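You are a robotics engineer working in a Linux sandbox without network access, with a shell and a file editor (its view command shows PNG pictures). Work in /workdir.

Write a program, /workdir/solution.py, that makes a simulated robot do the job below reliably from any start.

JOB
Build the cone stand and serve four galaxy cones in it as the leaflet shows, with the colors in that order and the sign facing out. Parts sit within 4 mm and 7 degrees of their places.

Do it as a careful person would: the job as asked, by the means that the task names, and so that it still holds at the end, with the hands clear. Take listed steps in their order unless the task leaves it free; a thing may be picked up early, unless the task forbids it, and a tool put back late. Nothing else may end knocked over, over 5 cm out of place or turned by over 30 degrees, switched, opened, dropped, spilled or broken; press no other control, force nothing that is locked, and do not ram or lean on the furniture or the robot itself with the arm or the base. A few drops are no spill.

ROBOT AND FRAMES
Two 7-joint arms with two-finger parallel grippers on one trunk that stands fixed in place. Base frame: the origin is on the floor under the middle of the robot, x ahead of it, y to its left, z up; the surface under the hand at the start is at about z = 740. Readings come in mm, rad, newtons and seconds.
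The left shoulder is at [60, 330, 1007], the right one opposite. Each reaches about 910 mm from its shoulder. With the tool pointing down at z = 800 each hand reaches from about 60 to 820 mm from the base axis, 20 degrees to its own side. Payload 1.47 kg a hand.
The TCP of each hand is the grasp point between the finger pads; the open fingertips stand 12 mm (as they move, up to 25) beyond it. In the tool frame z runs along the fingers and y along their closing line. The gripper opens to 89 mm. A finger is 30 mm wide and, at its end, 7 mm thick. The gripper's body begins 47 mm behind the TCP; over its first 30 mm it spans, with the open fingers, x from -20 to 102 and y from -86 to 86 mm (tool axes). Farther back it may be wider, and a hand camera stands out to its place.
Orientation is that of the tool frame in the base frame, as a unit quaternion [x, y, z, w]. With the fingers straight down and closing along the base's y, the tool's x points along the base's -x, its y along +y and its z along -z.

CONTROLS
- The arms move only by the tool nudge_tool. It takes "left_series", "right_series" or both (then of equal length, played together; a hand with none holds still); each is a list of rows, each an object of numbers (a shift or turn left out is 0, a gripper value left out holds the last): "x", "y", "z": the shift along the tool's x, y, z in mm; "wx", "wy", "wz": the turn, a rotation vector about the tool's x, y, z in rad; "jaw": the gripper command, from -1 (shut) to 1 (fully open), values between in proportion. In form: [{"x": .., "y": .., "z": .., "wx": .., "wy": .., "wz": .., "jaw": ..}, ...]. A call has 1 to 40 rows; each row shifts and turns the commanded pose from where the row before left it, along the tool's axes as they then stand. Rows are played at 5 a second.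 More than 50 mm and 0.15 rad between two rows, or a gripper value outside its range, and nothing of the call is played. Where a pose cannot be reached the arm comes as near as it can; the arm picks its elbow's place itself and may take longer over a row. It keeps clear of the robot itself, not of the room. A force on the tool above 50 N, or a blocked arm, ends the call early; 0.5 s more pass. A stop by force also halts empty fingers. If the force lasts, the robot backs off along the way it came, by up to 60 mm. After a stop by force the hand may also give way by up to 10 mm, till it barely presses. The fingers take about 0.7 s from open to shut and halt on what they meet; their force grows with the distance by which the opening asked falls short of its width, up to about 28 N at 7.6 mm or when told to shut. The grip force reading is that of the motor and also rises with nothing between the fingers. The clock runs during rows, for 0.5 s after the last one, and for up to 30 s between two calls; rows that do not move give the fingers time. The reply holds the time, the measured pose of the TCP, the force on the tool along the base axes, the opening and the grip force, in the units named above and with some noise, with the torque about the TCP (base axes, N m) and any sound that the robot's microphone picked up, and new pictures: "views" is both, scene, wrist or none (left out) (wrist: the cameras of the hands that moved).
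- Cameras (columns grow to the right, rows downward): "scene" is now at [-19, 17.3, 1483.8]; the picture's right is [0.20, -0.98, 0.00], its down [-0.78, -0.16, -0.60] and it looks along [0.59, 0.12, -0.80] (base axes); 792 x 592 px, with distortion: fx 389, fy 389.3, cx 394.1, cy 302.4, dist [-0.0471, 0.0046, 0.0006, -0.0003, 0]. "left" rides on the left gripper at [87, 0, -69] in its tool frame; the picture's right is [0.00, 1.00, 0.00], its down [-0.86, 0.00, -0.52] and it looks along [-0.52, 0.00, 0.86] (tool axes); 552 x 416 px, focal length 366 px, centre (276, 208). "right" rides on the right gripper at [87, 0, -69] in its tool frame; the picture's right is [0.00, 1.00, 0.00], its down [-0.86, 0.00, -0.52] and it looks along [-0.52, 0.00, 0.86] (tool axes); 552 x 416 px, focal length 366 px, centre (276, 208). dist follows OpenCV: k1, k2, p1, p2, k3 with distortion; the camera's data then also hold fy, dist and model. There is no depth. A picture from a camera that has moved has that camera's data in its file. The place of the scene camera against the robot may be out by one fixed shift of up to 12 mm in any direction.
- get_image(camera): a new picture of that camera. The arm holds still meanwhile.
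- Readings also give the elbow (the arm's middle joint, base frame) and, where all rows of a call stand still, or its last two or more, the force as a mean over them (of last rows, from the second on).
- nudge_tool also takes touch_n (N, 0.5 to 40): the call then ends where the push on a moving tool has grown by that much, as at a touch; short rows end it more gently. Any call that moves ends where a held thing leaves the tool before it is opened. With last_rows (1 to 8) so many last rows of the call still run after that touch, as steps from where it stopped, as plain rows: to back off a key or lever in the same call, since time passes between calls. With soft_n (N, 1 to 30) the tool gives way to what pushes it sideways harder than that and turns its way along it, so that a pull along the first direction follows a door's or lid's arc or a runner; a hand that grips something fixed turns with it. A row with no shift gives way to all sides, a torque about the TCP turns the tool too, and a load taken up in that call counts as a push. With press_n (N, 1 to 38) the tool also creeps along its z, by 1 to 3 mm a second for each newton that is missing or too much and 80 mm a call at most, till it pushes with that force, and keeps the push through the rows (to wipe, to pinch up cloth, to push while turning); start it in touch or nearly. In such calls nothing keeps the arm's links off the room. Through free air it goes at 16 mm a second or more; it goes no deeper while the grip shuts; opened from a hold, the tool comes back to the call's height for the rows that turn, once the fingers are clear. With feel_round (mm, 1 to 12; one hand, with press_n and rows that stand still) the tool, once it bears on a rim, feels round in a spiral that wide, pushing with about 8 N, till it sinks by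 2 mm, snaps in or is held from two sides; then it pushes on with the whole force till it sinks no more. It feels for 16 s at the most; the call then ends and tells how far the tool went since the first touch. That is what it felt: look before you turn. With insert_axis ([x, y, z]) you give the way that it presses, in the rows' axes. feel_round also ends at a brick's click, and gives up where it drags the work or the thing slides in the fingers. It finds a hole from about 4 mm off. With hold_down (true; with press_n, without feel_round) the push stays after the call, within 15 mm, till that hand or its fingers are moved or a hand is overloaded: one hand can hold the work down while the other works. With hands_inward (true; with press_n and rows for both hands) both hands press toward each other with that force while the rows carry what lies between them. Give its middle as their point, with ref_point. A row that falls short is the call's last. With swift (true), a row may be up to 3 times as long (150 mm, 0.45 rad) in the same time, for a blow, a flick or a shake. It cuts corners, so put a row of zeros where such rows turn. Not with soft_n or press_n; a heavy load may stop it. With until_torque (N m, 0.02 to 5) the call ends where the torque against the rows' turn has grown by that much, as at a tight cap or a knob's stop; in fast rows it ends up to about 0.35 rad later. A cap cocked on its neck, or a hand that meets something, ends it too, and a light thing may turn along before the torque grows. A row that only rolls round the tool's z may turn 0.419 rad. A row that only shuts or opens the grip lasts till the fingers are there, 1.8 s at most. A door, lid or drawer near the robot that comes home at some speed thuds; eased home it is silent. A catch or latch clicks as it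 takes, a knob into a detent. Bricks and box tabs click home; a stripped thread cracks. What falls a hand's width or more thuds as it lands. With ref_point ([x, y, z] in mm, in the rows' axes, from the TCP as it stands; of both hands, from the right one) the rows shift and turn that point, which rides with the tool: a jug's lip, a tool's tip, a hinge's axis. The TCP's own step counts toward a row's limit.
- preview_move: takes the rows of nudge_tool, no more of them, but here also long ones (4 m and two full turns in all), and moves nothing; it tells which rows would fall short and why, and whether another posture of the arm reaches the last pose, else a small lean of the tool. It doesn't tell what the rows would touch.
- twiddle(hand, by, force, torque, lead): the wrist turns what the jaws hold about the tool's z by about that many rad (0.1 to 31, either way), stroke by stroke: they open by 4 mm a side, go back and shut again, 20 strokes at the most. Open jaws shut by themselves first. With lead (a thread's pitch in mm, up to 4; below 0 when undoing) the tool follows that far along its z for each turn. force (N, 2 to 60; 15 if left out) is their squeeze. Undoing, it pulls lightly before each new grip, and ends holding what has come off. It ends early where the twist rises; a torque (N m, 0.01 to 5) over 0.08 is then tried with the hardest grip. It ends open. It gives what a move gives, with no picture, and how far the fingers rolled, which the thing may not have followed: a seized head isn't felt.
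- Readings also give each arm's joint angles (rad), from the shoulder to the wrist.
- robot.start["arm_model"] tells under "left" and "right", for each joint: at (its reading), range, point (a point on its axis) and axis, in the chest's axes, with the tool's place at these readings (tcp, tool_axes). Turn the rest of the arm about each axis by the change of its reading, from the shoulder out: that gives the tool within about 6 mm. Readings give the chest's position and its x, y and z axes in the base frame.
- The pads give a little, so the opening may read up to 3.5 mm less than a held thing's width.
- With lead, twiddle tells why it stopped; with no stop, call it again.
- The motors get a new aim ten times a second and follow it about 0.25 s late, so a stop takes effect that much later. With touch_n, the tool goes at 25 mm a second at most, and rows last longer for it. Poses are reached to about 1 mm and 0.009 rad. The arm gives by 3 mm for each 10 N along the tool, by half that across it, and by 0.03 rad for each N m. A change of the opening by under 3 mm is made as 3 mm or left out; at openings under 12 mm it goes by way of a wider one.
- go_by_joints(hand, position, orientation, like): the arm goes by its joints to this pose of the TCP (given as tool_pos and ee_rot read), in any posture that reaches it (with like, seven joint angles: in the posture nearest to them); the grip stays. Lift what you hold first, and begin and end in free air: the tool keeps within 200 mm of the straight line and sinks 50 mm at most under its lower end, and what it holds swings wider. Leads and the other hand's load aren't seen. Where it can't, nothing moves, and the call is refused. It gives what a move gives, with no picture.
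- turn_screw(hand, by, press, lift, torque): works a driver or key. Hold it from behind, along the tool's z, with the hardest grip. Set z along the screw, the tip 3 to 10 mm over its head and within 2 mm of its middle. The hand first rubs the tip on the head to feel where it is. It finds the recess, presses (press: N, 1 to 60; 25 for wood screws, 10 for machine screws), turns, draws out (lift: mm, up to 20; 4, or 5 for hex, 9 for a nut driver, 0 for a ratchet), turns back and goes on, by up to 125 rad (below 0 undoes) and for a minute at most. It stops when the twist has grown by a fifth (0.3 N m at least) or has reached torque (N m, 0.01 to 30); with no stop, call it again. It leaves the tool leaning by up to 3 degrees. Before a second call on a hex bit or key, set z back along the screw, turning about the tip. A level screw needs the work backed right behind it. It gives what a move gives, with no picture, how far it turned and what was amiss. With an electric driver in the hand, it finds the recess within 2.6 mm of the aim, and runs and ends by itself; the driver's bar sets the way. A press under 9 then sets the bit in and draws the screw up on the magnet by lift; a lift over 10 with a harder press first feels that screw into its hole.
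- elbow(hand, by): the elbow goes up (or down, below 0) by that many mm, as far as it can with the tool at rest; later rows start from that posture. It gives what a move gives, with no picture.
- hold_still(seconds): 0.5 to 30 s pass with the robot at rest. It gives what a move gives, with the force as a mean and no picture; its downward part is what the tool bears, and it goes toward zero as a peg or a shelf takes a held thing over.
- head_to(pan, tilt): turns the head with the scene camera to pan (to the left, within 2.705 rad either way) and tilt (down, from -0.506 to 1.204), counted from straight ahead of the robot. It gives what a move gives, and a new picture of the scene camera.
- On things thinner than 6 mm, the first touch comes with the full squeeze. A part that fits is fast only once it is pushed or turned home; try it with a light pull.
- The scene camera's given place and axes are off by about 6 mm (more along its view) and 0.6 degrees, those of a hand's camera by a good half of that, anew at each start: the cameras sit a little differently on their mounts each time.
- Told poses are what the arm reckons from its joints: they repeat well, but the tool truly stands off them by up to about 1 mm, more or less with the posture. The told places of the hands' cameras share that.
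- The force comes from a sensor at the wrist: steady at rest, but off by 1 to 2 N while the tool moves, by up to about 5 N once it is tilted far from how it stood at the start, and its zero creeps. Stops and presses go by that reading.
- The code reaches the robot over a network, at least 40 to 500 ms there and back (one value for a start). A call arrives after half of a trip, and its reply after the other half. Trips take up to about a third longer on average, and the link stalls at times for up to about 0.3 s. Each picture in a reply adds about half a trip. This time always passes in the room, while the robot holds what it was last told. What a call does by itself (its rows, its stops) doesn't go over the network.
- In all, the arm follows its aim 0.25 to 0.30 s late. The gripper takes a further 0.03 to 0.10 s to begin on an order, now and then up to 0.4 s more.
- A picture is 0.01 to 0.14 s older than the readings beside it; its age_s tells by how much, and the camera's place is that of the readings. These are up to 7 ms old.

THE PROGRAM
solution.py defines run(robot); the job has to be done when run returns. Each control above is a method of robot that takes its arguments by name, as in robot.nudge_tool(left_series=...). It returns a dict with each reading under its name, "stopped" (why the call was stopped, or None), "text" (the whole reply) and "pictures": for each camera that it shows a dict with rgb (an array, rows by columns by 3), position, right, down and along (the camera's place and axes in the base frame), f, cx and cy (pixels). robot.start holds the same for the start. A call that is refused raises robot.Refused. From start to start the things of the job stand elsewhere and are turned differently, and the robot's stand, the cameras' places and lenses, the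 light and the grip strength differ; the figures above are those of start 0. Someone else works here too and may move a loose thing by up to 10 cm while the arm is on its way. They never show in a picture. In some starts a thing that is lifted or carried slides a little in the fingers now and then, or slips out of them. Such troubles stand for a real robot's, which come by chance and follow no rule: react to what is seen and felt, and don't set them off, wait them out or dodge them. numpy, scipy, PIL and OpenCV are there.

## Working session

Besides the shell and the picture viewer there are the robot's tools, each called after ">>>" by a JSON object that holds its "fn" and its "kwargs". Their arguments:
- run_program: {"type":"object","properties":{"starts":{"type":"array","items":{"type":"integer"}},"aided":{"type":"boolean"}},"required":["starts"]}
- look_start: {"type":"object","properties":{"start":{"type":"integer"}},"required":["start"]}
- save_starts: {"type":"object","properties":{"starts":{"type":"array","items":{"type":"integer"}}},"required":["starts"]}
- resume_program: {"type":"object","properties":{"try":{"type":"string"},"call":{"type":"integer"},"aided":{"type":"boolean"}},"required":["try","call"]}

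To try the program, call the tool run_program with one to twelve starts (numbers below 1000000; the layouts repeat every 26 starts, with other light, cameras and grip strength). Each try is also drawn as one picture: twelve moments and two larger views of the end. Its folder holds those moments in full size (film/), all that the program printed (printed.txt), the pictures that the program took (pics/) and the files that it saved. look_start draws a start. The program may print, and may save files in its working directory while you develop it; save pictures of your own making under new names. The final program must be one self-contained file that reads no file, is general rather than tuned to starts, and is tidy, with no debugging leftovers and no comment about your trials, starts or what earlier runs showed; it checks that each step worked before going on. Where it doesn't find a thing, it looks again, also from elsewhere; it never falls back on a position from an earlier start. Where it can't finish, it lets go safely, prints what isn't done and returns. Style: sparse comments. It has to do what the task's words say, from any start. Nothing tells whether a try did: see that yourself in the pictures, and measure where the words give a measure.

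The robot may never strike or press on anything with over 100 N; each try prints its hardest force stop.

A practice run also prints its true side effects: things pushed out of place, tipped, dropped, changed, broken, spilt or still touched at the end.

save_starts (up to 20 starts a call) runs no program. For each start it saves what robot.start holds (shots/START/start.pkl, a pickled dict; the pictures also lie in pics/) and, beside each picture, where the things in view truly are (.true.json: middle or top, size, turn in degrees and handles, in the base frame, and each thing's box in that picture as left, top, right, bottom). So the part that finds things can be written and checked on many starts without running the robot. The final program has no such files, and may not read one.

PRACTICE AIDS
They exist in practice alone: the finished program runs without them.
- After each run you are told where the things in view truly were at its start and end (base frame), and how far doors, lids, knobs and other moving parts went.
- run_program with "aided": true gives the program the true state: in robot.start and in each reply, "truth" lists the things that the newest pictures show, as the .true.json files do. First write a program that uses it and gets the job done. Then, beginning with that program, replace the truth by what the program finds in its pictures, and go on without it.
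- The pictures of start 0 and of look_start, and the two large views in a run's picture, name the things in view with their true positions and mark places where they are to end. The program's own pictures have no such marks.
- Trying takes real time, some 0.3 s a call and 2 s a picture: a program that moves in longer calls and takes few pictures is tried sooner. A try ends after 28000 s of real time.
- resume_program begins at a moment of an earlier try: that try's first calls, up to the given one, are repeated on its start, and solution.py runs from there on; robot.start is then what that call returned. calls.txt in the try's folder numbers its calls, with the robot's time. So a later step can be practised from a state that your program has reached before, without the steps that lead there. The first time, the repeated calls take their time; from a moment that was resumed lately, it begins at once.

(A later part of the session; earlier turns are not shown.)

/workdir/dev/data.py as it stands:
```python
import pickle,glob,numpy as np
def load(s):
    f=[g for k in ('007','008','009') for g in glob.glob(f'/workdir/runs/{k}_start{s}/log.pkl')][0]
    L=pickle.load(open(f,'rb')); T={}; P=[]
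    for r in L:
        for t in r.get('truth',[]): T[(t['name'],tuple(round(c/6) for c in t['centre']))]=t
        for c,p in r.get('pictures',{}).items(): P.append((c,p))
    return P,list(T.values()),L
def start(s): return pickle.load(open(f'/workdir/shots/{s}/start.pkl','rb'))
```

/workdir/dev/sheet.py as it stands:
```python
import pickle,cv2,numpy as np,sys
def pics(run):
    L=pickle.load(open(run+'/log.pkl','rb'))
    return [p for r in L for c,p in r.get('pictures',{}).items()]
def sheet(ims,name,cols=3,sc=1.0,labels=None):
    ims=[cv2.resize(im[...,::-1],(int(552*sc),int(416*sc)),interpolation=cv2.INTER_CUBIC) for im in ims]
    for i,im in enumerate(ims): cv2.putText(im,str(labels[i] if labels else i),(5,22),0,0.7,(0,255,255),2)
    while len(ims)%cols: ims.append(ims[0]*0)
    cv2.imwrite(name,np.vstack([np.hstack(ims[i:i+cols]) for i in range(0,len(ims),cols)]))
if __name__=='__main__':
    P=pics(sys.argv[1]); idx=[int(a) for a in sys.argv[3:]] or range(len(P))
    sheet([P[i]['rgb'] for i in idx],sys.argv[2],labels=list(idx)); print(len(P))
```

```bash
cd /workdir/dev; cat src/h_*.py; cat h.py; cat build.py; cat ed.py; cat lib.py
```

```text
# ---------------------------------------------------------------- the job

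# Offsets at which a part is tried if it doesn't go straight in, and how coarse they are for each kind.
HOPS = np.array([(x, y, 0) for x, y in [(0, 0), (1, 0), (-1, 0), (2, 0), (-2, 0), (0.5, 0.9), (-0.5, -0.9), (-0.5, 0.9),
                                        (0.5, -0.9), (1.5, 0.9), (-1.5, -0.9), (-1.5, 0.9), (1.5, -0.9), (0, 1.8),
                                        (0, -1.8), (3, 0), (-3, 0)]])
HOP_SIZE = {"cone": 4.0, "ball": 2.0, "wafer": 1.5}


class Job(Table):
    arm = board_home = None

    def stand(self):
        """The base and what sits fast on it."""
        return [self.the("base"), *filter(None, [self.sitter("rail", 0)])]

    # ------------------------------------------------------------ taking

    def renew(self, thing, views, hiding=()):
        """Corrects a thing's pose from close views. Tells whether they bear it out."""
        found, score = self.refit(thing, views, hiding)
        note("renew", thing, found, score)
        if score and score > SURE:
            self.correct(thing, found.T)
        return score is None or score > SURE

    def approach(self, arm, thing, hold, width):
        """Comes up to a thing with open fingers, and makes sure of its pose on the way."""
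        plays = spaced(LEAST_PLAY, min(GRIPS[thing.kind].play, OPEN - width), 3)
        room = hand_room(np.array([thing.T @ hold] * len(plays)), width + plays, self.but(thing), 4)
        self.arm = arm
        self.use(arm)
        arm.open_to(width + plays[room >= min(room[0], 4) - 0.3].max())
        arm.travel(thing.T @ hold @ shift(z=-LOOKS[0]), self.things)
        views = []
        for back in LOOKS:
            arm.reach(thing.T @ hold @ shift(z=-back), 8)
            views.append(arm.look())
            if not self.renew(thing, views):
                self.forget(thing)
                raise Trouble(f"the {thing} is no longer where it was")

    def grip(self, arm, thing, T, width):
        try:
            arm.reach(T, 5, touch_n=7)
            if thing.kind in PINCH:
                arm.nip(width, PINCH[thing.kind])
            else:
                arm.open_to(0)
            note("gripped", thing, float(arm.read("grip_force")), arm.asked, arm.gap, width)
            if abs(arm.gap - width + 2) > 5 or arm.gap < arm.asked + 1:
                raise Trouble(f"the grip on the {thing} failed")
        except Trouble:
            self.back_out(arm, width + LEAST_PLAY + 2)
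            raise

    def take(self, taking):
        arm, part, hold, width = taking.arm, taking.part, taking.spin @ taking.hold, taking.width
        others = self.but(part)
        arm.failed_grips.append(part.T @ hold)
        self.approach(arm, part, hold, width)
        T, held = part.T @ hold, part.at(part.T @ taking.spin)
        way = way_out(arm, T, held, width, others)
        if way is None or hand_room(T, arm.gap, others) < -0.5:
            raise NoWay(f"the {part} has to be taken another way")
        self.grip(arm, part, T, width)
        arm.load = held.at(inverse(arm.T) @ held.T)
        self.things.remove(part)
        arm.load_view = arm.look()
        for T in way:
            arm.reach(T, 5, touch_n=20, rough=True)
        self.weigh_up(arm, arm.look())
        arm.failed_grips.pop()

    def drag(self, board, goal):
        """Slides the cone board over the table by its rack."""
        arm, grips, others = self.nearest(board), GRIPS[board.kind], self.but(board)
        cost = grips.cost + sum(awkwardness(arm, T @ grips.T, grips.width, LEAST_PLAY, others) for T in (board.T, goal))
        if cost.min() == np.inf:
            raise Trouble(f"no hand can get at the {board}")
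        hold, width = grips.T[cost.argmin()], grips.width[cost.argmin()]
        self.approach(arm, board, hold, width)
        self.grip(arm, board, board.T @ hold, width)
        before = arm.T
        try:
            arm.reach(goal @ inverse(board.T) @ before, 4, rough=True, touch_n=25)
        finally:
            after = arm.T @ inverse(before) @ board.T
            board.T = frame(UP, after[:3, 0], [*after[:2, 3], TABLE])
            views = self.back_out(arm, OPEN, LOOKS[1:] + LOOKS[:1])
        self.renew(board, views)

    def back_out(self, arm, gap, looks=()):
        """Opens the fingers and draws them back, with views on the way."""
        arm.load, start, views = None, arm.T, []
        arm.open_to(min(gap, OPEN))
        for back in looks or LOOKS[1:]:
            arm.slide(start @ shift(z=-back), 7)
            views += [arm.look()] if looks else []
        return views

    def weigh_up(self, arm, view):
        """Follows the load where it has slid or swung in the fingers since the last look."""
        before, hold = arm.load_view, arm.load.T
        if before.agrees(view, arm.load.at(before.tool @ hold)):
            note("still", arm.load.at(view.tool @ hold))
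            return
        across = np.abs(hold[1, :3]) > 0.7
        upright = min(abs((seen_in.tool @ hold)[2, 2]) for seen_in in (before, view)) > 0.94
        spread = np.r_[(1.2, 1.2, 8) if upright else np.where(across, 0.7, 4), np.where(across, 5, 1)]
        downs = [unit(seen_in.tool[2, :3] * [-1, 0, -1]) for seen_in in (view, before)[:2 - upright]]

        def apparent(seen_in, guess):
            """The load's pose in the hand and its score, in which the edges that a slide would move count most."""
            found, share, count = fit(arm.load.at(seen_in.tool @ guess), [seen_in], spread, self.things, (12, 7, 4, 3, 2))
            if count:
                _, normals, offset, strength = match([found], seen_in, self.things, 3)
                level = np.abs(normals[:, 1]) > 0.7
                share = (share + np.sum(level * (np.abs(offset) < 1.5) * (strength > 0.15)) / (level.sum() + 2)) / 2
            return inverse(seen_in.tool) @ found.T, share * min(count / 60, 1)

        (old, usual), pads = apparent(before, hold), shift(z=fingertip(arm.gap) - 10)
        best = apparent(view, old)
        for stage, (drops, swings, bar) in enumerate([(range(0, 26, 5), (-10, 0, 10), 0.96),
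                                                      ((0, 8, 16), range(-96, 97, 12), 0.6), ((-6, 0, 6), (-8, 0, 8), 0.8)]):
            if best[1] < bar * usual:
                start = best[0] if stage == 2 else old
                fits = [apparent(view, shift(*drop * down) @ pads @ turn("y", swing) @ inverse(pads) @ start)
                        for down in downs for drop in drops for swing in swings]
                best = max([best, *[(T, 0.92 * share) for T, share in fits]], key=score_of)
        note("weigh", arm.load.at(view.tool @ hold), arm.load.at(view.tool @ best[0] @ inverse(old) @ hold), best[1])
        arm.load.T, arm.load_view = best[0] @ inverse(old) @ hold, view
        if best[1] < 0.5 * usual or angle(arm.load.axis, hold[:3, 2]) > 20:
            raise Trouble(f"the {arm.load} has swung in the hand")

    # ------------------------------------------------------------ putting

    def bring(self, arm, goal, rise):
        """Carries the load to above a goal, turned whichever way suits the arm, and returns the view from there."""
        for _ in range(4):
            poses = putting(arm, arm.load.kind, goal, inverse(arm.load.T), arm.gap, self.things, rise)[0]
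            arm.travel(moved(poses[:8], UP * rise), self.things)
            view, planned = arm.look(), arm.load.T
            self.weigh_up(arm, view)
            if distance(arm.load.T, planned) < 8 and angle(arm.load.axis, planned[:3, 2]) < 8:
                return view
        raise Trouble(f"the {arm.load} keeps sliding in the hand")

    @staticmethod
    def tool_for(arm, goal):
        """The tool's pose that puts the load at the goal with the least turn from the present one."""
        now = arm.carried.T
        if arm.load.kind not in FLAT:
            goal = frame(goal[:3, 2], now[:3, 0], goal[:3, 3])
        elif arm.load.kind == "rail" and goal[:3, 0] @ now[:3, 0] < 0:
            goal = goal @ FLIP
        return goal @ inverse(arm.load.T)

    def sight(self, arm, view, kind, slot):
        """The pose of the seat below the load, as a view shows it."""
        base, *riders = self.stand()
        hiding = [*self.but(base, *riders), arm.carried]
        found, share, count = fit(base, [view], (1, 1, 0.01, 0.01, 0.01, 0.3), hiding, (5, 3, 2), riders)
        note("stand", base, found, share, count)
        if count > 150 and share < 0.35:
            raise Trouble("the stand is no longer where it was")
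        if count > 60 and share > SURE:
            self.correct(base, found.T)
        seat = self.seat(kind, slot)
        if kind != "wafer":
            return seat
        ball = self.sitter("ball", slot)
        if not ball or not self.renew(ball, [view], [arm.carried]):
            raise Trouble("the ball is no longer on its seat")
        return moved(seat, (ball.p + 22 * ball.axis - seat[:3, 3]) * [1, 1, 0])

    def put(self, arm, kind, slot):
        depth = DEPTH[kind]
        for hops, slack in ((HOPS[:3], 2.5), (HOPS[:9], 2.5), (np.vstack([HOPS[:1], HOPS[9:]]), 5)):
            view = self.bring(arm, self.seat(kind, slot), depth + HOVER)
            T = self.tool_for(arm, self.sight(arm, view, kind, slot))
            arm.reach(moved(T, UP * (depth + 7)), 6)
            for hop in carry(turn("z", heading(T[:3, 1]) + 90), hops * HOP_SIZE.get(kind, 1)):
                if self.insert(arm, T, hop, slack if kind in FLAT else 12 if kind == "wafer" else 5):
                    return self.release(arm)
            arm.reach(moved(T, UP * (depth + HOVER)), 5, rough=True)
        raise Trouble(f"the {arm.load} doesn't go in")

    def insert(self, arm, T, hop, slack):
        """Lowers the load until it touches. Tells whether it is home, within some slack."""
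        kind, near = arm.load.kind, min(DEPTH[arm.load.kind], 14) + 3
        aim = moved(T, hop)
        if kind == "cone":
            # The tip swings about the hole in the rail.
            pivot = shift(*(T @ arm.load.T @ [0, 0, 15, 1])[:3])
            aim = pivot @ twist(np.r_[0, 0, 0, hop[1], -hop[0], 0] / 72) @ inverse(pivot) @ T
        if DEPTH[kind] > 14 and kind != "cone":
            near = DEPTH[kind] + 3
        stopped = arm.slide(moved(aim, UP * near), 4, touch_n=4)
        stopped = stopped or arm.slide(moved(aim, UP * -5), 1.3, touch_n=4)
        short = arm.T[2, 3] - aim[2, 3]
        note("insert", kind, hop[:2], short, bool(stopped), arm.read("force"))
        if short < slack:
            return True
        arm.slide(moved(arm.T, UP * max(near - short, 4)), 3)
        return False

    def release(self, arm):
        """Lets go, and sees whether the part stayed."""
        part = arm.carried
        self.things.append(part)
        views = self.back_out(arm, arm.gap + 10, LOOKS[::-1])
        if part.kind == "sign":
            views += self.look_from(arm, viewpoints(arm, part, self.things, 220, 1))
        if not self.renew(part, views):
            self.forget(part)
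            raise Trouble(f"the {part} didn't stay where it was put")

    def resting_place(self, arm, seat):
        """A free place on the table for the load, if possible one from which it can be taken to its seat."""
        load, base, hold = arm.load, self.the("base"), inverse(arm.load.T)
        spots = grid(range(360, 720, 30), np.arange(-420, self.the("cone board").p[1], 30), [TABLE + 5])
        room = np.min([thing.gap(spots) for thing in self.things], 0) - load.model.radius
        cost = np.maximum(70 - room, 0) / 8 + sum(np.abs(np.linalg.norm(spots - other.shoulder, axis=1) - 600)
                                                  for other in self.arms) / 150
        best = np.inf, None
        for _ in range(4):
            spot = spots[cost.argmin()]
            cost[np.linalg.norm(spots - spot, axis=1) < 90] = np.inf
            for T, there in laid(load.kind):
                rest = shift(*spot[:2]) @ T
                there += putting(arm, load.kind, rest, hold, arm.gap, self.things, HOVER)[1].min(initial=np.inf)
                if there < best[0] and clearance(carry(rest, load.model.shell) + 9 * UP, self.things).min() > 5:
                    back = best_taking(self.arms, load.at(rest), self.things, seat, min(best[0] - there, 30))
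                    best = min(best, (there + (back.cost if back else 40), rest), key=lambda pair: pair[0])
            if best[0] < 22:
                break
        note("rest", best[0])
        if best[1] is None:
            raise Stuck(f"there is no place to put the {load} down")
        return best[1]

    def lay_down(self, arm, seat):
        rest = self.resting_place(arm, seat)
        self.bring(arm, rest, HOVER)
        T = self.tool_for(arm, rest)
        arm.reach(moved(T, UP * 8), 5, rough=True, touch_n=4)
        arm.slide(moved(T, UP * -3), 1.5, touch_n=3)
        self.release(arm)

    # ------------------------------------------------------------ the steps

    def advance(self):
        """Seats one part of the first step that isn't done, or brings one nearer."""
        kind = self.open_seats()[0][0]
        slots = [slot for name, slot in self.open_seats() if name == kind]
        seated = [self.sitter(kind, slot, (30, 30, 30)) for slot in range(len(SEATS[kind]))]
        pairs = [(seated[slot], slot) for slot in slots if seated[slot]] or [
            (part, self.order.index(part.colour) if part.colour else slots[0])
            for part in self.all(kind) if part not in seated]
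        pairs.sort(key=lambda pair: np.linalg.norm(self.nearest(pair[0]).shoulder - pair[0].p))
        for part, slot in pairs:
            taking = best_taking(self.arms, part, self.but(part), self.seat(kind, slot))
            if taking:
                note("plan", part, slot, True, taking.cost, taking.arm.side, taking.width)
                self.take(taking)
                return self.put(taking.arm, kind, slot)
        for part, slot in pairs:
            taking = best_taking(self.arms, part, self.but(part))
            if self.make_room(part, taking.cost - 5 if taking else np.inf):
                return None
            if taking:
                note("plan", part, slot, False, taking.cost, taking.arm.side, taking.width)
                self.take(taking)
                return self.lay_down(taking.arm, self.seat(kind, slot))
        raise Stuck(f"no hand can get at the {pairs[0][0]}")

    def free_way(self, board, goal):
        """Whether the board can slide to a goal without meeting anything that stands clear of it now."""
        others = [thing for thing in self.but(board) if board.gap(carry(thing.T, thing.model.shell)).min() > 3]
        skin = board.model.skin[board.model.skin[:, 2] > 4][::5]
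        return clearance(carry(between(board.T, goal, 15), skin), others).min() > 2

    def make_room(self, part, limit):
        """Draws the cone board back if that lets a hand take the part at a cost below the limit."""
        board = self.the("cone board")
        if self.board_home is None and part.kind == "cone" and self.sitter("rail", 0):
            for way in (110, 80, 50):
                goal = moved(board.T, -way * board.T[:3, 0] * np.sign(board.T[0, 0]))
                things = [*self.but(part, board), board.at(goal)]
                if self.free_way(board, goal) and best_taking(self.arms, part, things, limit=limit):
                    note("drag", way, limit)
                    self.board_home = board.T
                    self.drag(board, goal)
                    self.take_stock(self.look_at(part, 260, 2))
                    return True
        return False

    def tidy(self):
        """Puts the cone board back."""
        board = self.the("cone board")
        if distance(board.T, self.board_home) > 10:
            self.drag(board, self.board_home)
        self.board_home = None

    def recover(self):
        """Frees the hand in use, and looks round the place where things went wrong."""
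        spot = Thing("ball", shift(*self.arm.T[:2, 3], TABLE + 30))
        if self.arm.load:
            self.lay_down(self.arm, self.seat(self.arm.load.kind, 0))
        self.take_stock(self.look_at(spot, 400, 2))

    def inspect(self):
        """Looks the whole stand over."""
        base = self.the("base")
        self.take_stock([view for x in (-70, 70)
                         for view in self.look_at(Thing("ball", base.T @ shift(x, ROW_Y, 125)), 300, 2)])

    def build(self):
        troubles, inspected, troubled = 0, False, False
        while troubled or not inspected or self.open_seats():
            note("step")
            try:
                if troubled:
                    self.recover()
                    troubled = False
                elif self.board_home is not None and all(kind != "cone" for kind, _ in self.open_seats()):
                    self.tidy()
                elif self.open_seats():
                    inspected = False
                    self.advance()
                else:
                    self.inspect()
                    inspected = True
            except Trouble as trouble:
                print(trouble)
                note("trouble", trouble)
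                troubles, troubled = troubles + 1, troubled or bool(self.arm.load) or not isinstance(trouble, NoWay)
                if troubles > 20:
                    raise Stuck("too much has gone wrong")
        self.use(None)

    def give_up(self, reason):
        """Puts down what is held, takes the hands away and tells what is left to do."""
        print(f"The job is not finished: {reason}.")
        for arm in self.arms:
            with contextlib.suppress(Trouble, Stuck):
                if arm.load:
                    self.lay_down(arm, None)
            with contextlib.suppress(Trouble):
                if arm.load:
                    arm.slide(moved(arm.T, UP * (TABLE - arm.T[2, 3])), 4, touch_n=4)
                    self.back_out(arm, OPEN)
                arm.travel(PARKED[arm.side], self.things)
        left = self.open_seats() if self.order and self.all("base") else PLACES
        print("Not in place:", ", ".join(f"{kind} {slot + 1}" for kind, slot in left) or "nothing that was seen")


def note(*what):
    pass


def run(robot):
    job = Job(robot)
    try:
        job.survey()
        job.build()
    except (Stuck, Trouble) as reason:
        job.give_up(reason)
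    else:
        print("The stand is built and the four cones are served.")
import pickle,traceback,io,time as _time
class Rec:
    def __init__(s,r): s.r=r; s.start=r.start; s.Refused=r.Refused; s.log=[]; s.n=0; s.t=0
    def __getattr__(s,n):
        def f(**k):
            try: x=getattr(s.r,n)(**k)
            finally: s.n+=1
            y={a:b for a,b in x.items() if a!='text'}; y['call']=(n,k); y['n']=s.n
            if x.get('pictures'):
                y['pictures']={c:{**p,'rgb':cv2.imencode('.jpg',p['rgb'],[1,96])[1]} for c,p in x['pictures'].items()}
                s.npic+=1
            s.log.append(y); s.t=x.get('clock',s.t); return x
        return f
    npic=0
_R=None;_J=None;_OUT=open('notes.txt','w');_EV=[];_CK={};_STATE=None
def dump_state(J):
    keep={k:v for k,v in J.__dict__.items() if k not in('robot','arms') and not callable(v)}; pool=[]
    def enc(x):
        if isinstance(x,Thing):
            if x not in pool: pool.append(x)
            return ('THING',pool.index(x))
        if isinstance(x,Arm): return ('ARM',J.arms.index(x))
        if isinstance(x,dict): return {k:enc(v) for k,v in x.items()}
        if isinstance(x,list): return [enc(v) for v in x]
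        return x
    rest=enc(keep); arms=[enc({k:getattr(a,k) for k in('mount','asked','load')}) for a in J.arms]
    return pickle.dumps({'things':[{k:v for k,v in t.__dict__.items() if k!='model'} for t in pool],'rest':rest,'arms':arms})
def load_state(J,b):
    d=pickle.loads(b); th=[]
    for x in d['things']:
        t=Thing(x['kind'],x['T']); t.__dict__.update(x); th.append(t)
    def dec(x):
        if isinstance(x,tuple) and len(x)==2 and isinstance(x[0],str) and x[0]=='THING': return th[x[1]]
        if isinstance(x,tuple) and len(x)==2 and isinstance(x[0],str) and x[0]=='ARM': return J.arms[x[1]]
        if isinstance(x,dict): return {k:dec(v) for k,v in x.items()}
        if isinstance(x,list): return [dec(v) for v in x]
        return x
    J.__dict__.update(dec(d['rest']))
    for a,m in zip(J.arms,d['arms']): a.__dict__.update(dec(m))
def _f(x):
    if isinstance(x,Thing): return f'{x}@{x.p.round(0).astype(int).tolist()}'+(f'^{x.T[:3,2].round(2).tolist()}' if x.T[2,2]<.999 else '')
    if isinstance(x,(float,np.floating)): return f'{x:.2f}'
    if isinstance(x,(np.ndarray,tuple)): return str(np.round(x,1).tolist())
    return str(x)
def _true(t):
    nm={'cone':'waffle','ball':f'{t.colour} ice','base':'stand base'}.get(t.kind,t.kind)
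    for r in _R.log[::-1]:
        if r.get('truth'):
            c=[x for x in r['truth'] if nm in x['name']]
            if not c: return ''
            x=min(c,key=lambda x:np.linalg.norm(t.p-x['centre']))
            if np.linalg.norm(t.p-x['centre'])>25: return ' err?'
            return f" err{(t.p-x['centre']).round(1).tolist()} tilt{angle(t.axis,UP):.1f}/{x['tilt']}"
    return ''
def note(*w):
    s=f'[{_R.n} p{_R.npic-1} {_R.t:.0f}s] '
    if w[0] in('renew','weigh','check','stand'):
        d=w[2].p-w[1].p; s+=f'{w[0]} {w[1]} {w[2].p.round(1).tolist()} d{d.round(1).tolist()} {angle(w[1].axis,w[2].axis):.1f}deg '+' '.join(map(_f,w[3:]))+_true(w[2])
        if w[0]=='check' and (w[3] is None or (w[3]>0.62 and np.linalg.norm(d)<1.5)): return
        _EV.append((w[0],_R.npic-1,w[1].kind,w[1].T.copy(),w[2].T.copy(),[(t.kind,t.T.copy(),t.colour) for t in _J.things if t is not w[1]]))
    elif w[0]=='still':
        s+=f'still {w[1]} {w[1].p.round(1).tolist()} d[0,0,0] 0.0deg 1.0'+_true(w[1]); _EV.append(('weigh',_R.npic-1,w[1].kind,w[1].T.copy(),w[1].T.copy(),[]))
    elif w[0]=='step':
        _CK[_R.n]=dump_state(_J); s+='step '+' '.join(map(_f,w[1:]))
    else: s+=' '.join(map(_f,w))
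    _OUT.write(s+'\n'); _OUT.flush()
_run=run
def run(robot):
    global _R,_J
    _R=Rec(robot); t0=_time.process_time()
    init=Job.__init__
    def new_init(s,r):
        global _J
        _J=s; init(s,r)
        if _STATE: _R.n=_STATE[0]; load_state(s,_STATE[1]); s.survey=lambda:None
    Job.__init__=new_init
    try: _run(_R)
    except Exception: print(traceback.format_exc()[-600:]); _OUT.write(traceback.format_exc())
    finally:
        pickle.dump({'log':_R.log,'mounts':{a.side:a.mount for a in _J.arms},'ev':_EV,'ck':_CK,'world':[(t.kind,t.T,t.colour) for t in _J.things]},open('log.pkl','wb'))
        _OUT.write(f'cpu {_time.process_time()-t0:.0f}\n'); _OUT.flush()
import glob,sys,pickle
src=''.join(open(f).read().rstrip('\n')+'\n' if i==0 else '\n\n'+open(f).read().strip('\n')+'\n' for i,f in enumerate(sorted(glob.glob('/workdir/dev/src/*.py'))))
for extra in sys.argv[1:]:
    if ':' in extra:
        run,n=extra.split(':'); ck=pickle.load(open(glob.glob(f'/workdir/runs/{run}*/log.pkl')[0],'rb'))['ck']
        src+=f'\n_STATE=({n},{ck[int(n)]!r})\n'
    else: src+='\n\n'+open('/workdir/dev/'+extra).read()
open('/workdir/solution.py','w').write(src)
def sub(f,a,b):
    f='/workdir/dev/src/'+[x for x in __import__('os').listdir('/workdir/dev/src') if x.startswith(f+'_')][0]
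    s=open(f).read(); assert s.count(a)==1,(f,a,s.count(a)); open(f,'w').write(s.replace(a,b))
def span(f,a,z,b):
    """replace from a up to (not including) z"""
    f='/workdir/dev/src/'+[x for x in __import__('os').listdir('/workdir/dev/src') if x.startswith(f+'_')][0]
    s=open(f).read(); assert s.count(a)==1,(f,a,s.count(a)); i=s.index(a); j=s.index(z,i+1) if z else len(s); open(f,'w').write(s[:i]+b+s[j:])
import glob,sys,pickle,time
sys.path.insert(0,'/workdir/dev')
for _f in sorted(glob.glob('/workdir/dev/src/*.py')): exec(compile(open(_f).read(),_f,'exec'))
from data import load,start
from sheet import sheet
def draw(view,things,others=(),sc=2,col=(0,255,0),im=None):
    if im is None: im=cv2.resize(np.clip(view.rgb,0,255).astype(np.uint8),None,fx=sc,fy=sc,interpolation=cv2.INTER_CUBIC)
    for t in things:
        for pts,n,cue in outline(t,view,[o for o in others if o is not t]):
            for u,v in (view.project(pts)+0.5)*sc: 
                if 0<=int(v)<im.shape[0]-1 and 0<=int(u)<im.shape[1]-1: im[int(v):int(v)+2,int(u):int(u)+2]=col
    return im
def run_views(run):
    d=pickle.load(open(glob.glob(f'/workdir/runs/{run}*/log.pkl')[0],'rb')); V=[]; R={}
    for r in d['log']:
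        R.update(r)
        for c,p in r.get('pictures',{}).items():
            V.append((c,p,R.get(c+'_finger_gap'),r.get('truth')))
    def get(i):
        c,p,g,t=V[i]; v=View({**p,'rgb':cv2.imdecode(p['rgb'],1)},d['mounts'].get(c,np.eye(4)),c,g); v.truth=t; v.side=c; return v
    return d,get,len(V)
def note(*w): pass
```

```bash
cd /workdir/dev; export OMP_NUM_THREADS=1 OPENBLAS_NUM_THREADS=1; cp -r src src_bak7; cat > t_q.py <<'E'
import sys,pickle,glob,numpy as np
for f in sorted(glob.glob(f'/workdir/runs/{sys.argv[1]}*/log.pkl')):
    d=pickle.load(open(f,'rb')); prev={}; mx=0
    for r in d['log']:
        for s in('left','right'):
            q=r.get(s+'_joint angles')
            if q is None: continue
            q=np.array(q)
            if abs(q[2])>float(sys.argv[2]) and abs(prev.get(s,[0,0,0])[2]-q[2])>0.15:
                print(f.split('/')[-2],r['n'],r['call'][0],s,np.round(prev.get(s,0),2),q.round(2),np.round(r[s+'_tool_pos']),len(r['call'][1].get(s+'_series',[])))
            prev[s]=q
E
python3 t_q.py 030 0.9 | head -40; python3 t_q.py 02 1.1 | head -40; python3 - <<'E'
import pickle
s=pickle.load(open('/workdir/shots/0/start.pkl','rb'))
print(s['arm_model']['left']['range'])
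E
```

```text
030_start2 326 nudge_tool left [-0.13  0.76 -0.58  1.44  0.53  1.17 -0.27] [ 1.38  1.1  -1.08  1.34 -0.32  1.6   1.89] [572. 144. 968.] 23
030_start29 425 nudge_tool right [-0.24 -0.45 -0.58  2.01 -0.24  1.52  0.29] [ 1.28 -0.77 -1.89  2.55  1.36  0.47 -2.37] [ 488. -416.  821.] 19
030_start29 426 elbow right [ 1.28 -0.77 -1.89  2.55  1.36  0.47 -2.37] [ 2.   -0.3  -2.64  2.54  1.64  1.   -2.41] [ 488. -416.  822.] 0
030_start29 434 elbow right [ 2.    0.97 -2.58  2.54  0.89  1.16 -0.94] [ 2.48  0.81 -2.88  2.58  0.52  0.9  -0.66] [ 418. -417. 1066.] 0
030_start29 437 nudge_tool right [ 2.48  0.81 -2.88  2.58  0.52  0.91 -0.66] [ 2.6   0.78 -2.39  2.49  0.22  0.92 -0.89] [ 437. -265. 1028.] 24
030_start29 438 elbow right [ 2.6   0.78 -2.39  2.49  0.22  0.92 -0.89] [ 2.95  0.62 -2.67  2.49 -0.12  0.91 -0.61] [ 438. -265. 1028.] 0
030_start29 442 nudge_tool right [ 2.95  0.62 -2.67  2.49 -0.12  0.91 -0.61] [ 2.17 -0.38 -2.21  2.03 -0.33  0.87 -0.69] [ 571. -374.  871.] 22
030_start29 488 nudge_tool left [-0.97 -0.36 -0.02  2.02 -0.01  1.49  0.06] [ 0.04  0.24  0.92  2.15 -0.25  0.86  0.58] [345. -50. 868.] 29
030_start29 639 nudge_tool left [-1.12 -0.36  0.09  2.03  0.04  1.48  0.01] [-0.45  0.14  0.97  1.84 -0.52  0.79  0.78] [ 618.   93. 1065.] 23
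030_start32 1 go_by_joints right 0 [ 1.53 -0.63 -1.08  2.13 -0.56  1.37 -2.48] [ 461. -256. 1010.] 0
030_start32 510 nudge_tool left [ 0.46  0.97 -0.63  1.86  0.24 -0.57 -0.09] [-1.02  1.17  0.94  1.47 -0.21  0.23 -0.93] [794. 532. 835.] 11
030_start32 535 nudge_tool left [-0.46  1.14  0.35  1.    0.71  0.46 -1.35] [-0.61 -0.83  1.88  2.56 -0.45  0.3   1.78] [327.  -5. 795.] 38
030_start32 536 elbow left [-0.61 -0.83  1.88  2.56 -0.45  0.3   1.78] [-1.32 -0.31  2.55  2.46 -1.27  0.77  2.32] [327.  -5. 796.] 0
030_start32 556 nudge_tool left [-2.27 -0.77  2.62  1.34  0.59  1.68  0.3 ] [-1.52  0.71  2.31  2.36 -0.7   0.83  0.35] [ 427.   57. 1065.] 24
030_start32 557 elbow left [-1.52  0.71  2.31  2.36 -0.7   0.83  0.35] [-2.17  0.48  2.82  2.4  -0.12  0.66 -0.08] [ 427.   57. 1066.] 0
030_start32 560 nudge_tool left [-2.17  0.48  2.82  2.4  -0.12  0.66 -0.08] [-1.48  0.22  2.64  2.17 -0.61  0.99 -0.24] [ 334.  -65. 1028.] 19
030_start32 563 nudge_tool left [-1.48  0.22  2.64  2.17 -0.61  0.99 -0.24] [-2.74  0.78  2.25  1.97 -0.59  1.7   0.63] [ 262.  640. 1098.] 32
021_start7 196 nudge_tool left [ 0.05 -0.24 -0.64  2.75  0.69  0.45  1.43] [ 1.44 -0.28 -1.32  2.31  0.67  1.43 -2.23] [360. 134. 982.] 39
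021_start7 205 nudge_tool left [ 1.45 -0.25 -1.33  2.33  0.67  1.39 -2.26] [ 1.95 -0.35 -1.83  2.39  0.61  1.19 -2.34] [361. 134. 889.] 15
021_start7 213 nudge_tool left [ 1.95 -0.41 -1.94  2.25  0.49  1.32 -2.32] [ 1.24  1.16 -2.13  2.71  1.41  1.67  0.72] [384. 452. 915.] 40
021_start7 214 nudge_tool left [ 1.24  1.16 -2.13  2.71  1.41  1.67  0.72] [ 0.96  1.14 -1.69  2.63  1.84  1.43  1.25] [428. 536. 833.] 10
021_start7 218 nudge_tool left [ 1.15  0.24 -1.74  2.61  1.51  0.59  1.17] [ 0.93  0.13 -1.48  2.59  1.52  0.48  1.15] [438. 535. 823.] 2
021_start7 219 nudge_tool left [ 0.93  0.13 -1.48  2.59  1.52  0.48  1.15] [ 0.59  0.5  -1.1   2.47  1.83  0.72  1.04] [471. 531. 774.] 12
021_start7 224 nudge_tool left [ 0.63  0.45 -1.14  2.48  1.79  0.68  1.06] [ 0.85  0.21 -1.36  2.51  1.5   0.52  1.25] [471. 531. 836.] 11
023_start7 297 nudge_tool left [ 0.19 -0.3  -0.71  2.78  0.85  0.13  1.61] [ 0.87  0.18 -1.33  2.58  1.74  0.39  0.93] [442. 530. 815.] 7
023_start7 302 nudge_tool left [ 0.87  0.17 -1.33  2.58  1.7   0.39  0.97] [ 0.66  0.46 -1.12  2.5   1.92  0.61  0.9 ] [466. 529. 778.] 10
023_start7 307 nudge_tool left [ 0.7   0.43 -1.16  2.5   1.87  0.58  0.95] [ 0.93  0.09 -1.36  2.54  1.55  0.31  1.12] [466. 530. 840.] 11
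025_start0 347 nudge_tool left [-0.37  0.6   0.68  1.75 -0.31  0.96  0.47] [-0.77  1.34  1.43  1.56  0.01  1.32 -1.65] [544.  67. 972.] 28
025_start1 490 nudge_tool left [ 0.    1.27 -0.51  0.83 -0.29  0.4   1.65] [-0.29  0.43  1.21  2.29 -1.21 -0.23  0.32] [ 299. -190.  986.] 40
[[-3.05433, 3.05433], [-2.02458, 2.05949], [-3.05433, 3.05433], [-0.05236, 3.15905], [-3.05433, 3.05433], [-1.65806, 3.10669], [-3.05433, 3.05433]]
```

```bash
cd /workdir/runs; for d in 025* 026* 03*; do echo $d $(stat -c %y $d/printed.txt | cut -c12-19) $(tail -1 $d/notes.txt 2>/dev/null) $(tail -1 $d/calls.txt | cut -c1-60); done; cd ../dev; cat t_sum.py; cat t_ev.py; python3 t_sum.py 030_start2/ 2>/dev/null | tail -30
```

```text
025_start0 10:13:27 cpu 164 664 1018.2 s nudge_tool
025_start1 10:19:57 cpu 161 882 1425.6 s nudge_tool
026_start29 10:59:56 cpu 135 965 1554.2 s elbow
026_start32 10:58:35 cpu 142 974 1609.7 s nudge_tool
030_start2 11:48:26 cpu 179 807 1301.4 s nudge_tool
030_start29 11:52:28 cpu 221 978 1653.2 s nudge_tool
030_start32 11:41:54 cpu 86 576 890.3 s nudge_tool
031_start32 12:05:20 cpu 9 685 994.8 s nudge_tool
"""terse digest of runs: t_sum.py RUNPREFIX [v]"""
import glob,sys,re
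for f in sorted(glob.glob(f'/workdir/runs/{sys.argv[1]}*/notes.txt')):
    print('==',f.split('/')[-2]); cur=''; L=open(f).read().splitlines()
    for l in L:
        m=re.match(r'\[(\d+) p(-?\d+) (\d+)s\] (\w+) ?(.*)',l)
        if not m: cur+='\n'+l[:150]; continue
        n,p,t,w,r=m.groups()
        if w=='step': print(cur) if cur else 0; cur=f'{n}:'
        elif w=='plan':
            x=re.match(r'(.*?)@\[(\d+), (-?\d+).*? (\d) (True|False) ([\d.]+) (\w+)',r); cur+=f' {x[1]}({x[2]},{x[3]})>{x[4] if x[5]=="True" else "relay"} {x[7][0].upper()}{float(x[6]):.0f}'
        elif w in('renew','weigh','check','stand','still'):
            x=re.match(r'(.*?) \[.*?\] d\[(.*?)\] ([\d.]+)deg (\S+)( \d+)?(?: err\[(.*?)\] tilt([\d.]+)/(\d+))?',r)
            d=sum(float(a)**2 for a in x[2].split(','))**.5; e=sum(float(a)**2 for a in x[6].split(','))**.5 if x[6] else 0
            te=abs(min(float(x[7]),180-float(x[7]))-min(int(x[8]),180-int(x[8]))) if x[6] else 0
            low=x[4]!='None' and float(x[4])<(0.55 if w!='stand' or int(x[5])>100 else -1)
            if w=='weigh' or d>3 and x[1]!='leaflet' or float(x[3])>5 or low or e>3 or te>3.5 or (x[4]=='None' and w=='renew'): cur+=f' [p{p} {w} {x[1]} d{d:.1f}/{x[3]}° s{x[4]}'+(f' e{e:.1f}/{te:.0f}°' if x[6] else '')+']'
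        elif w=='insert': cur+=' i'+re.search(r'\] (-?[\d.]+)',r)[1][:-1]
        elif w=='gripped': x=r.split(); cur+=f' g{float(x[-2])-float(x[-1]):.1f}'+(f'/{float(x[-4]):.0f}N' if float(x[-3])>0 else '')
        elif w=='seek':
            s=float(r.split()[-1])
            if (cur and cur[0].isdigit() and s>0.25) or 0.25<s<0.62: cur+=f' [p{p} seek {r.split("^")[0]} {s if "^" in r else ""}]'
        elif w=='leaflet': cur+=' '+''.join(a[:2] for a in re.findall(r"'(\w+)'",r))
        else: cur+=f' [p{p} {w} {r[:110]}]'
    print(cur, t+'s')
from lib import *
d,get,n=run_views(sys.argv[1]); ims=[]; lab=[]
for a in sys.argv[2:]:
    i=int(a); v=get(i); im=None
    for w,pi,kind,T0,T1,oth in d['ev']:
        if pi==i: im=draw(v,[Thing(kind,T1)],[Thing(*o) for o in oth] if w=='renew' else [],im=im,col=(0,255,0) if w=='weigh' else (0,255,255))
    ims.append(im if im is not None else v.rgb.astype(np.uint8)); lab.append(a)
sheet(ims,'/tmp/a.png',4 if len(ims)>6 else 3,0.72 if len(ims)>6 else 0.9,lab)
```

```bash
cd /workdir/runs; grep -n "wafer" 030_start2/notes.txt | tail -40 | cut -c1-200
```

```text
6:[73 p21 118s] seek wafer@[723, -197, 782] 0.99
7:[73 p21 118s] seek wafer@[651, -198, 783] 0.97
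8:[73 p21 118s] seek wafer@[687, -198, 782] 0.96
9:[73 p21 118s] seek wafer@[615, -198, 783] 0.92
161:[610 p116 947s] plan wafer@[615, -198, 783] 0 True 1.78 right 10.97
162:[617 p117 956s] renew wafer [614.6, -197.2, 783.2] d[-0.6, 0.6, 0.7] 1.2deg 1.00 err[-1.4, 0.8, 0.2] tilt1.2/0
163:[620 p118 960s] renew wafer [613.8, -196.8, 783.2] d[-0.8, 0.3, -0.1] 1.4deg 0.97 err[-2.2, 1.2, 0.2] tilt2.3/0
164:[629 p118 974s] gripped wafer@[614, -197, 783] 15.30 7.48 8.90 10.97
165:[635 p120 982s] still wafer [614.6, -196.8, 865.0] d[0,0,0] 0.0deg 1.0 err[-1.4, 0.2, 0.0] tilt3.0/2
166:[638 p121 986s] still wafer [642.1, 146.1, 961.2] d[0,0,0] 0.0deg 1.0 err[-1.9, -0.9, -0.8] tilt0.1/2
169:[643 p121 992s] insert wafer [0.0, 0.0] 24.65 True [-1.0, -0.1, 2.5]
170:[646 p121 996s] insert wafer [1.1, 1.0] 24.25 True [-0.8, 0.1, 2.2]
171:[649 p121 1004s] insert wafer [-1.1, -1.0] -0.95 False [-0.8, -0.4, 3.9]
172:[656 p123 1012s] renew wafer [643.4, 144.2, 911.6] d[2.2, -2.2, 1.2] 1.7deg 0.77 err[-1.6, 0.2, -0.4] tilt1.8/1
174:[656 p123 1012s] plan wafer@[651, -198, 783] 1 True 1.10 right 10.97
175:[663 p124 1021s] renew wafer [650.6, -197.7, 783.3] d[-0.4, 0.1, 0.7] 0.7deg 0.98 err[-1.4, 0.3, 0.3] tilt0.8/0
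176:[668 p125 1026s] renew wafer [650.1, -197.9, 782.5] d[-0.5, -0.2, -0.7] 0.7deg 0.95 err[-1.9, 0.1, -0.5] tilt1.4/0
177:[677 p125 1039s] gripped wafer@[650, -198, 783] 15.10 7.48 8.90 10.97
178:[683 p127 1046s] still wafer [650.3, -196.6, 864.7] d[0,0,0] 0.0deg 1.0 err[-1.7, 0.4, -1.3] tilt1.9/0
179:[686 p128 1050s] still wafer [574.1, 153.7, 961.1] d[0,0,0] 0.0deg 1.0 err[-1.9, -0.3, -0.9] tilt0.4/2
182:[691 p128 1061s] insert wafer [0.0, 0.0] -0.10 True [-0.7, 0.0, 1.7]
183:[698 p130 1069s] renew wafer [575.4, 154.7, 911.4] d[-3.3, 0.1, 0.1] 0.8deg 0.23 err[-6.6, -1.3, -0.6] tilt1.1/2
184:[698 p130 1069s] trouble the wafer didn't stay where it was put
192:[706 p132 1088s] check wafer [644.2, 144.2, 911.7] d[0.7, -1.7, 0.1] 0.6deg 0.91 err[-0.8, 0.2, -0.3] tilt1.4/1
194:[749 p145 1150s] seek wafer@[614, -197, 783]^[-0.01, 0.05, 1.0] 0.25
195:[749 p145 1150s] seek wafer@[651, -198, 783] 0.23
196:[795 p158 1231s] seek wafer@[614, -197, 785] 0.25
197:[795 p158 1231s] seek wafer@[651, -198, 783] 0.20
198:[802 p160 1264s] seek wafer@[650, -197, 784] 0.23
199:[802 p160 1264s] seek wafer@[614, -197, 784] 0.21
```

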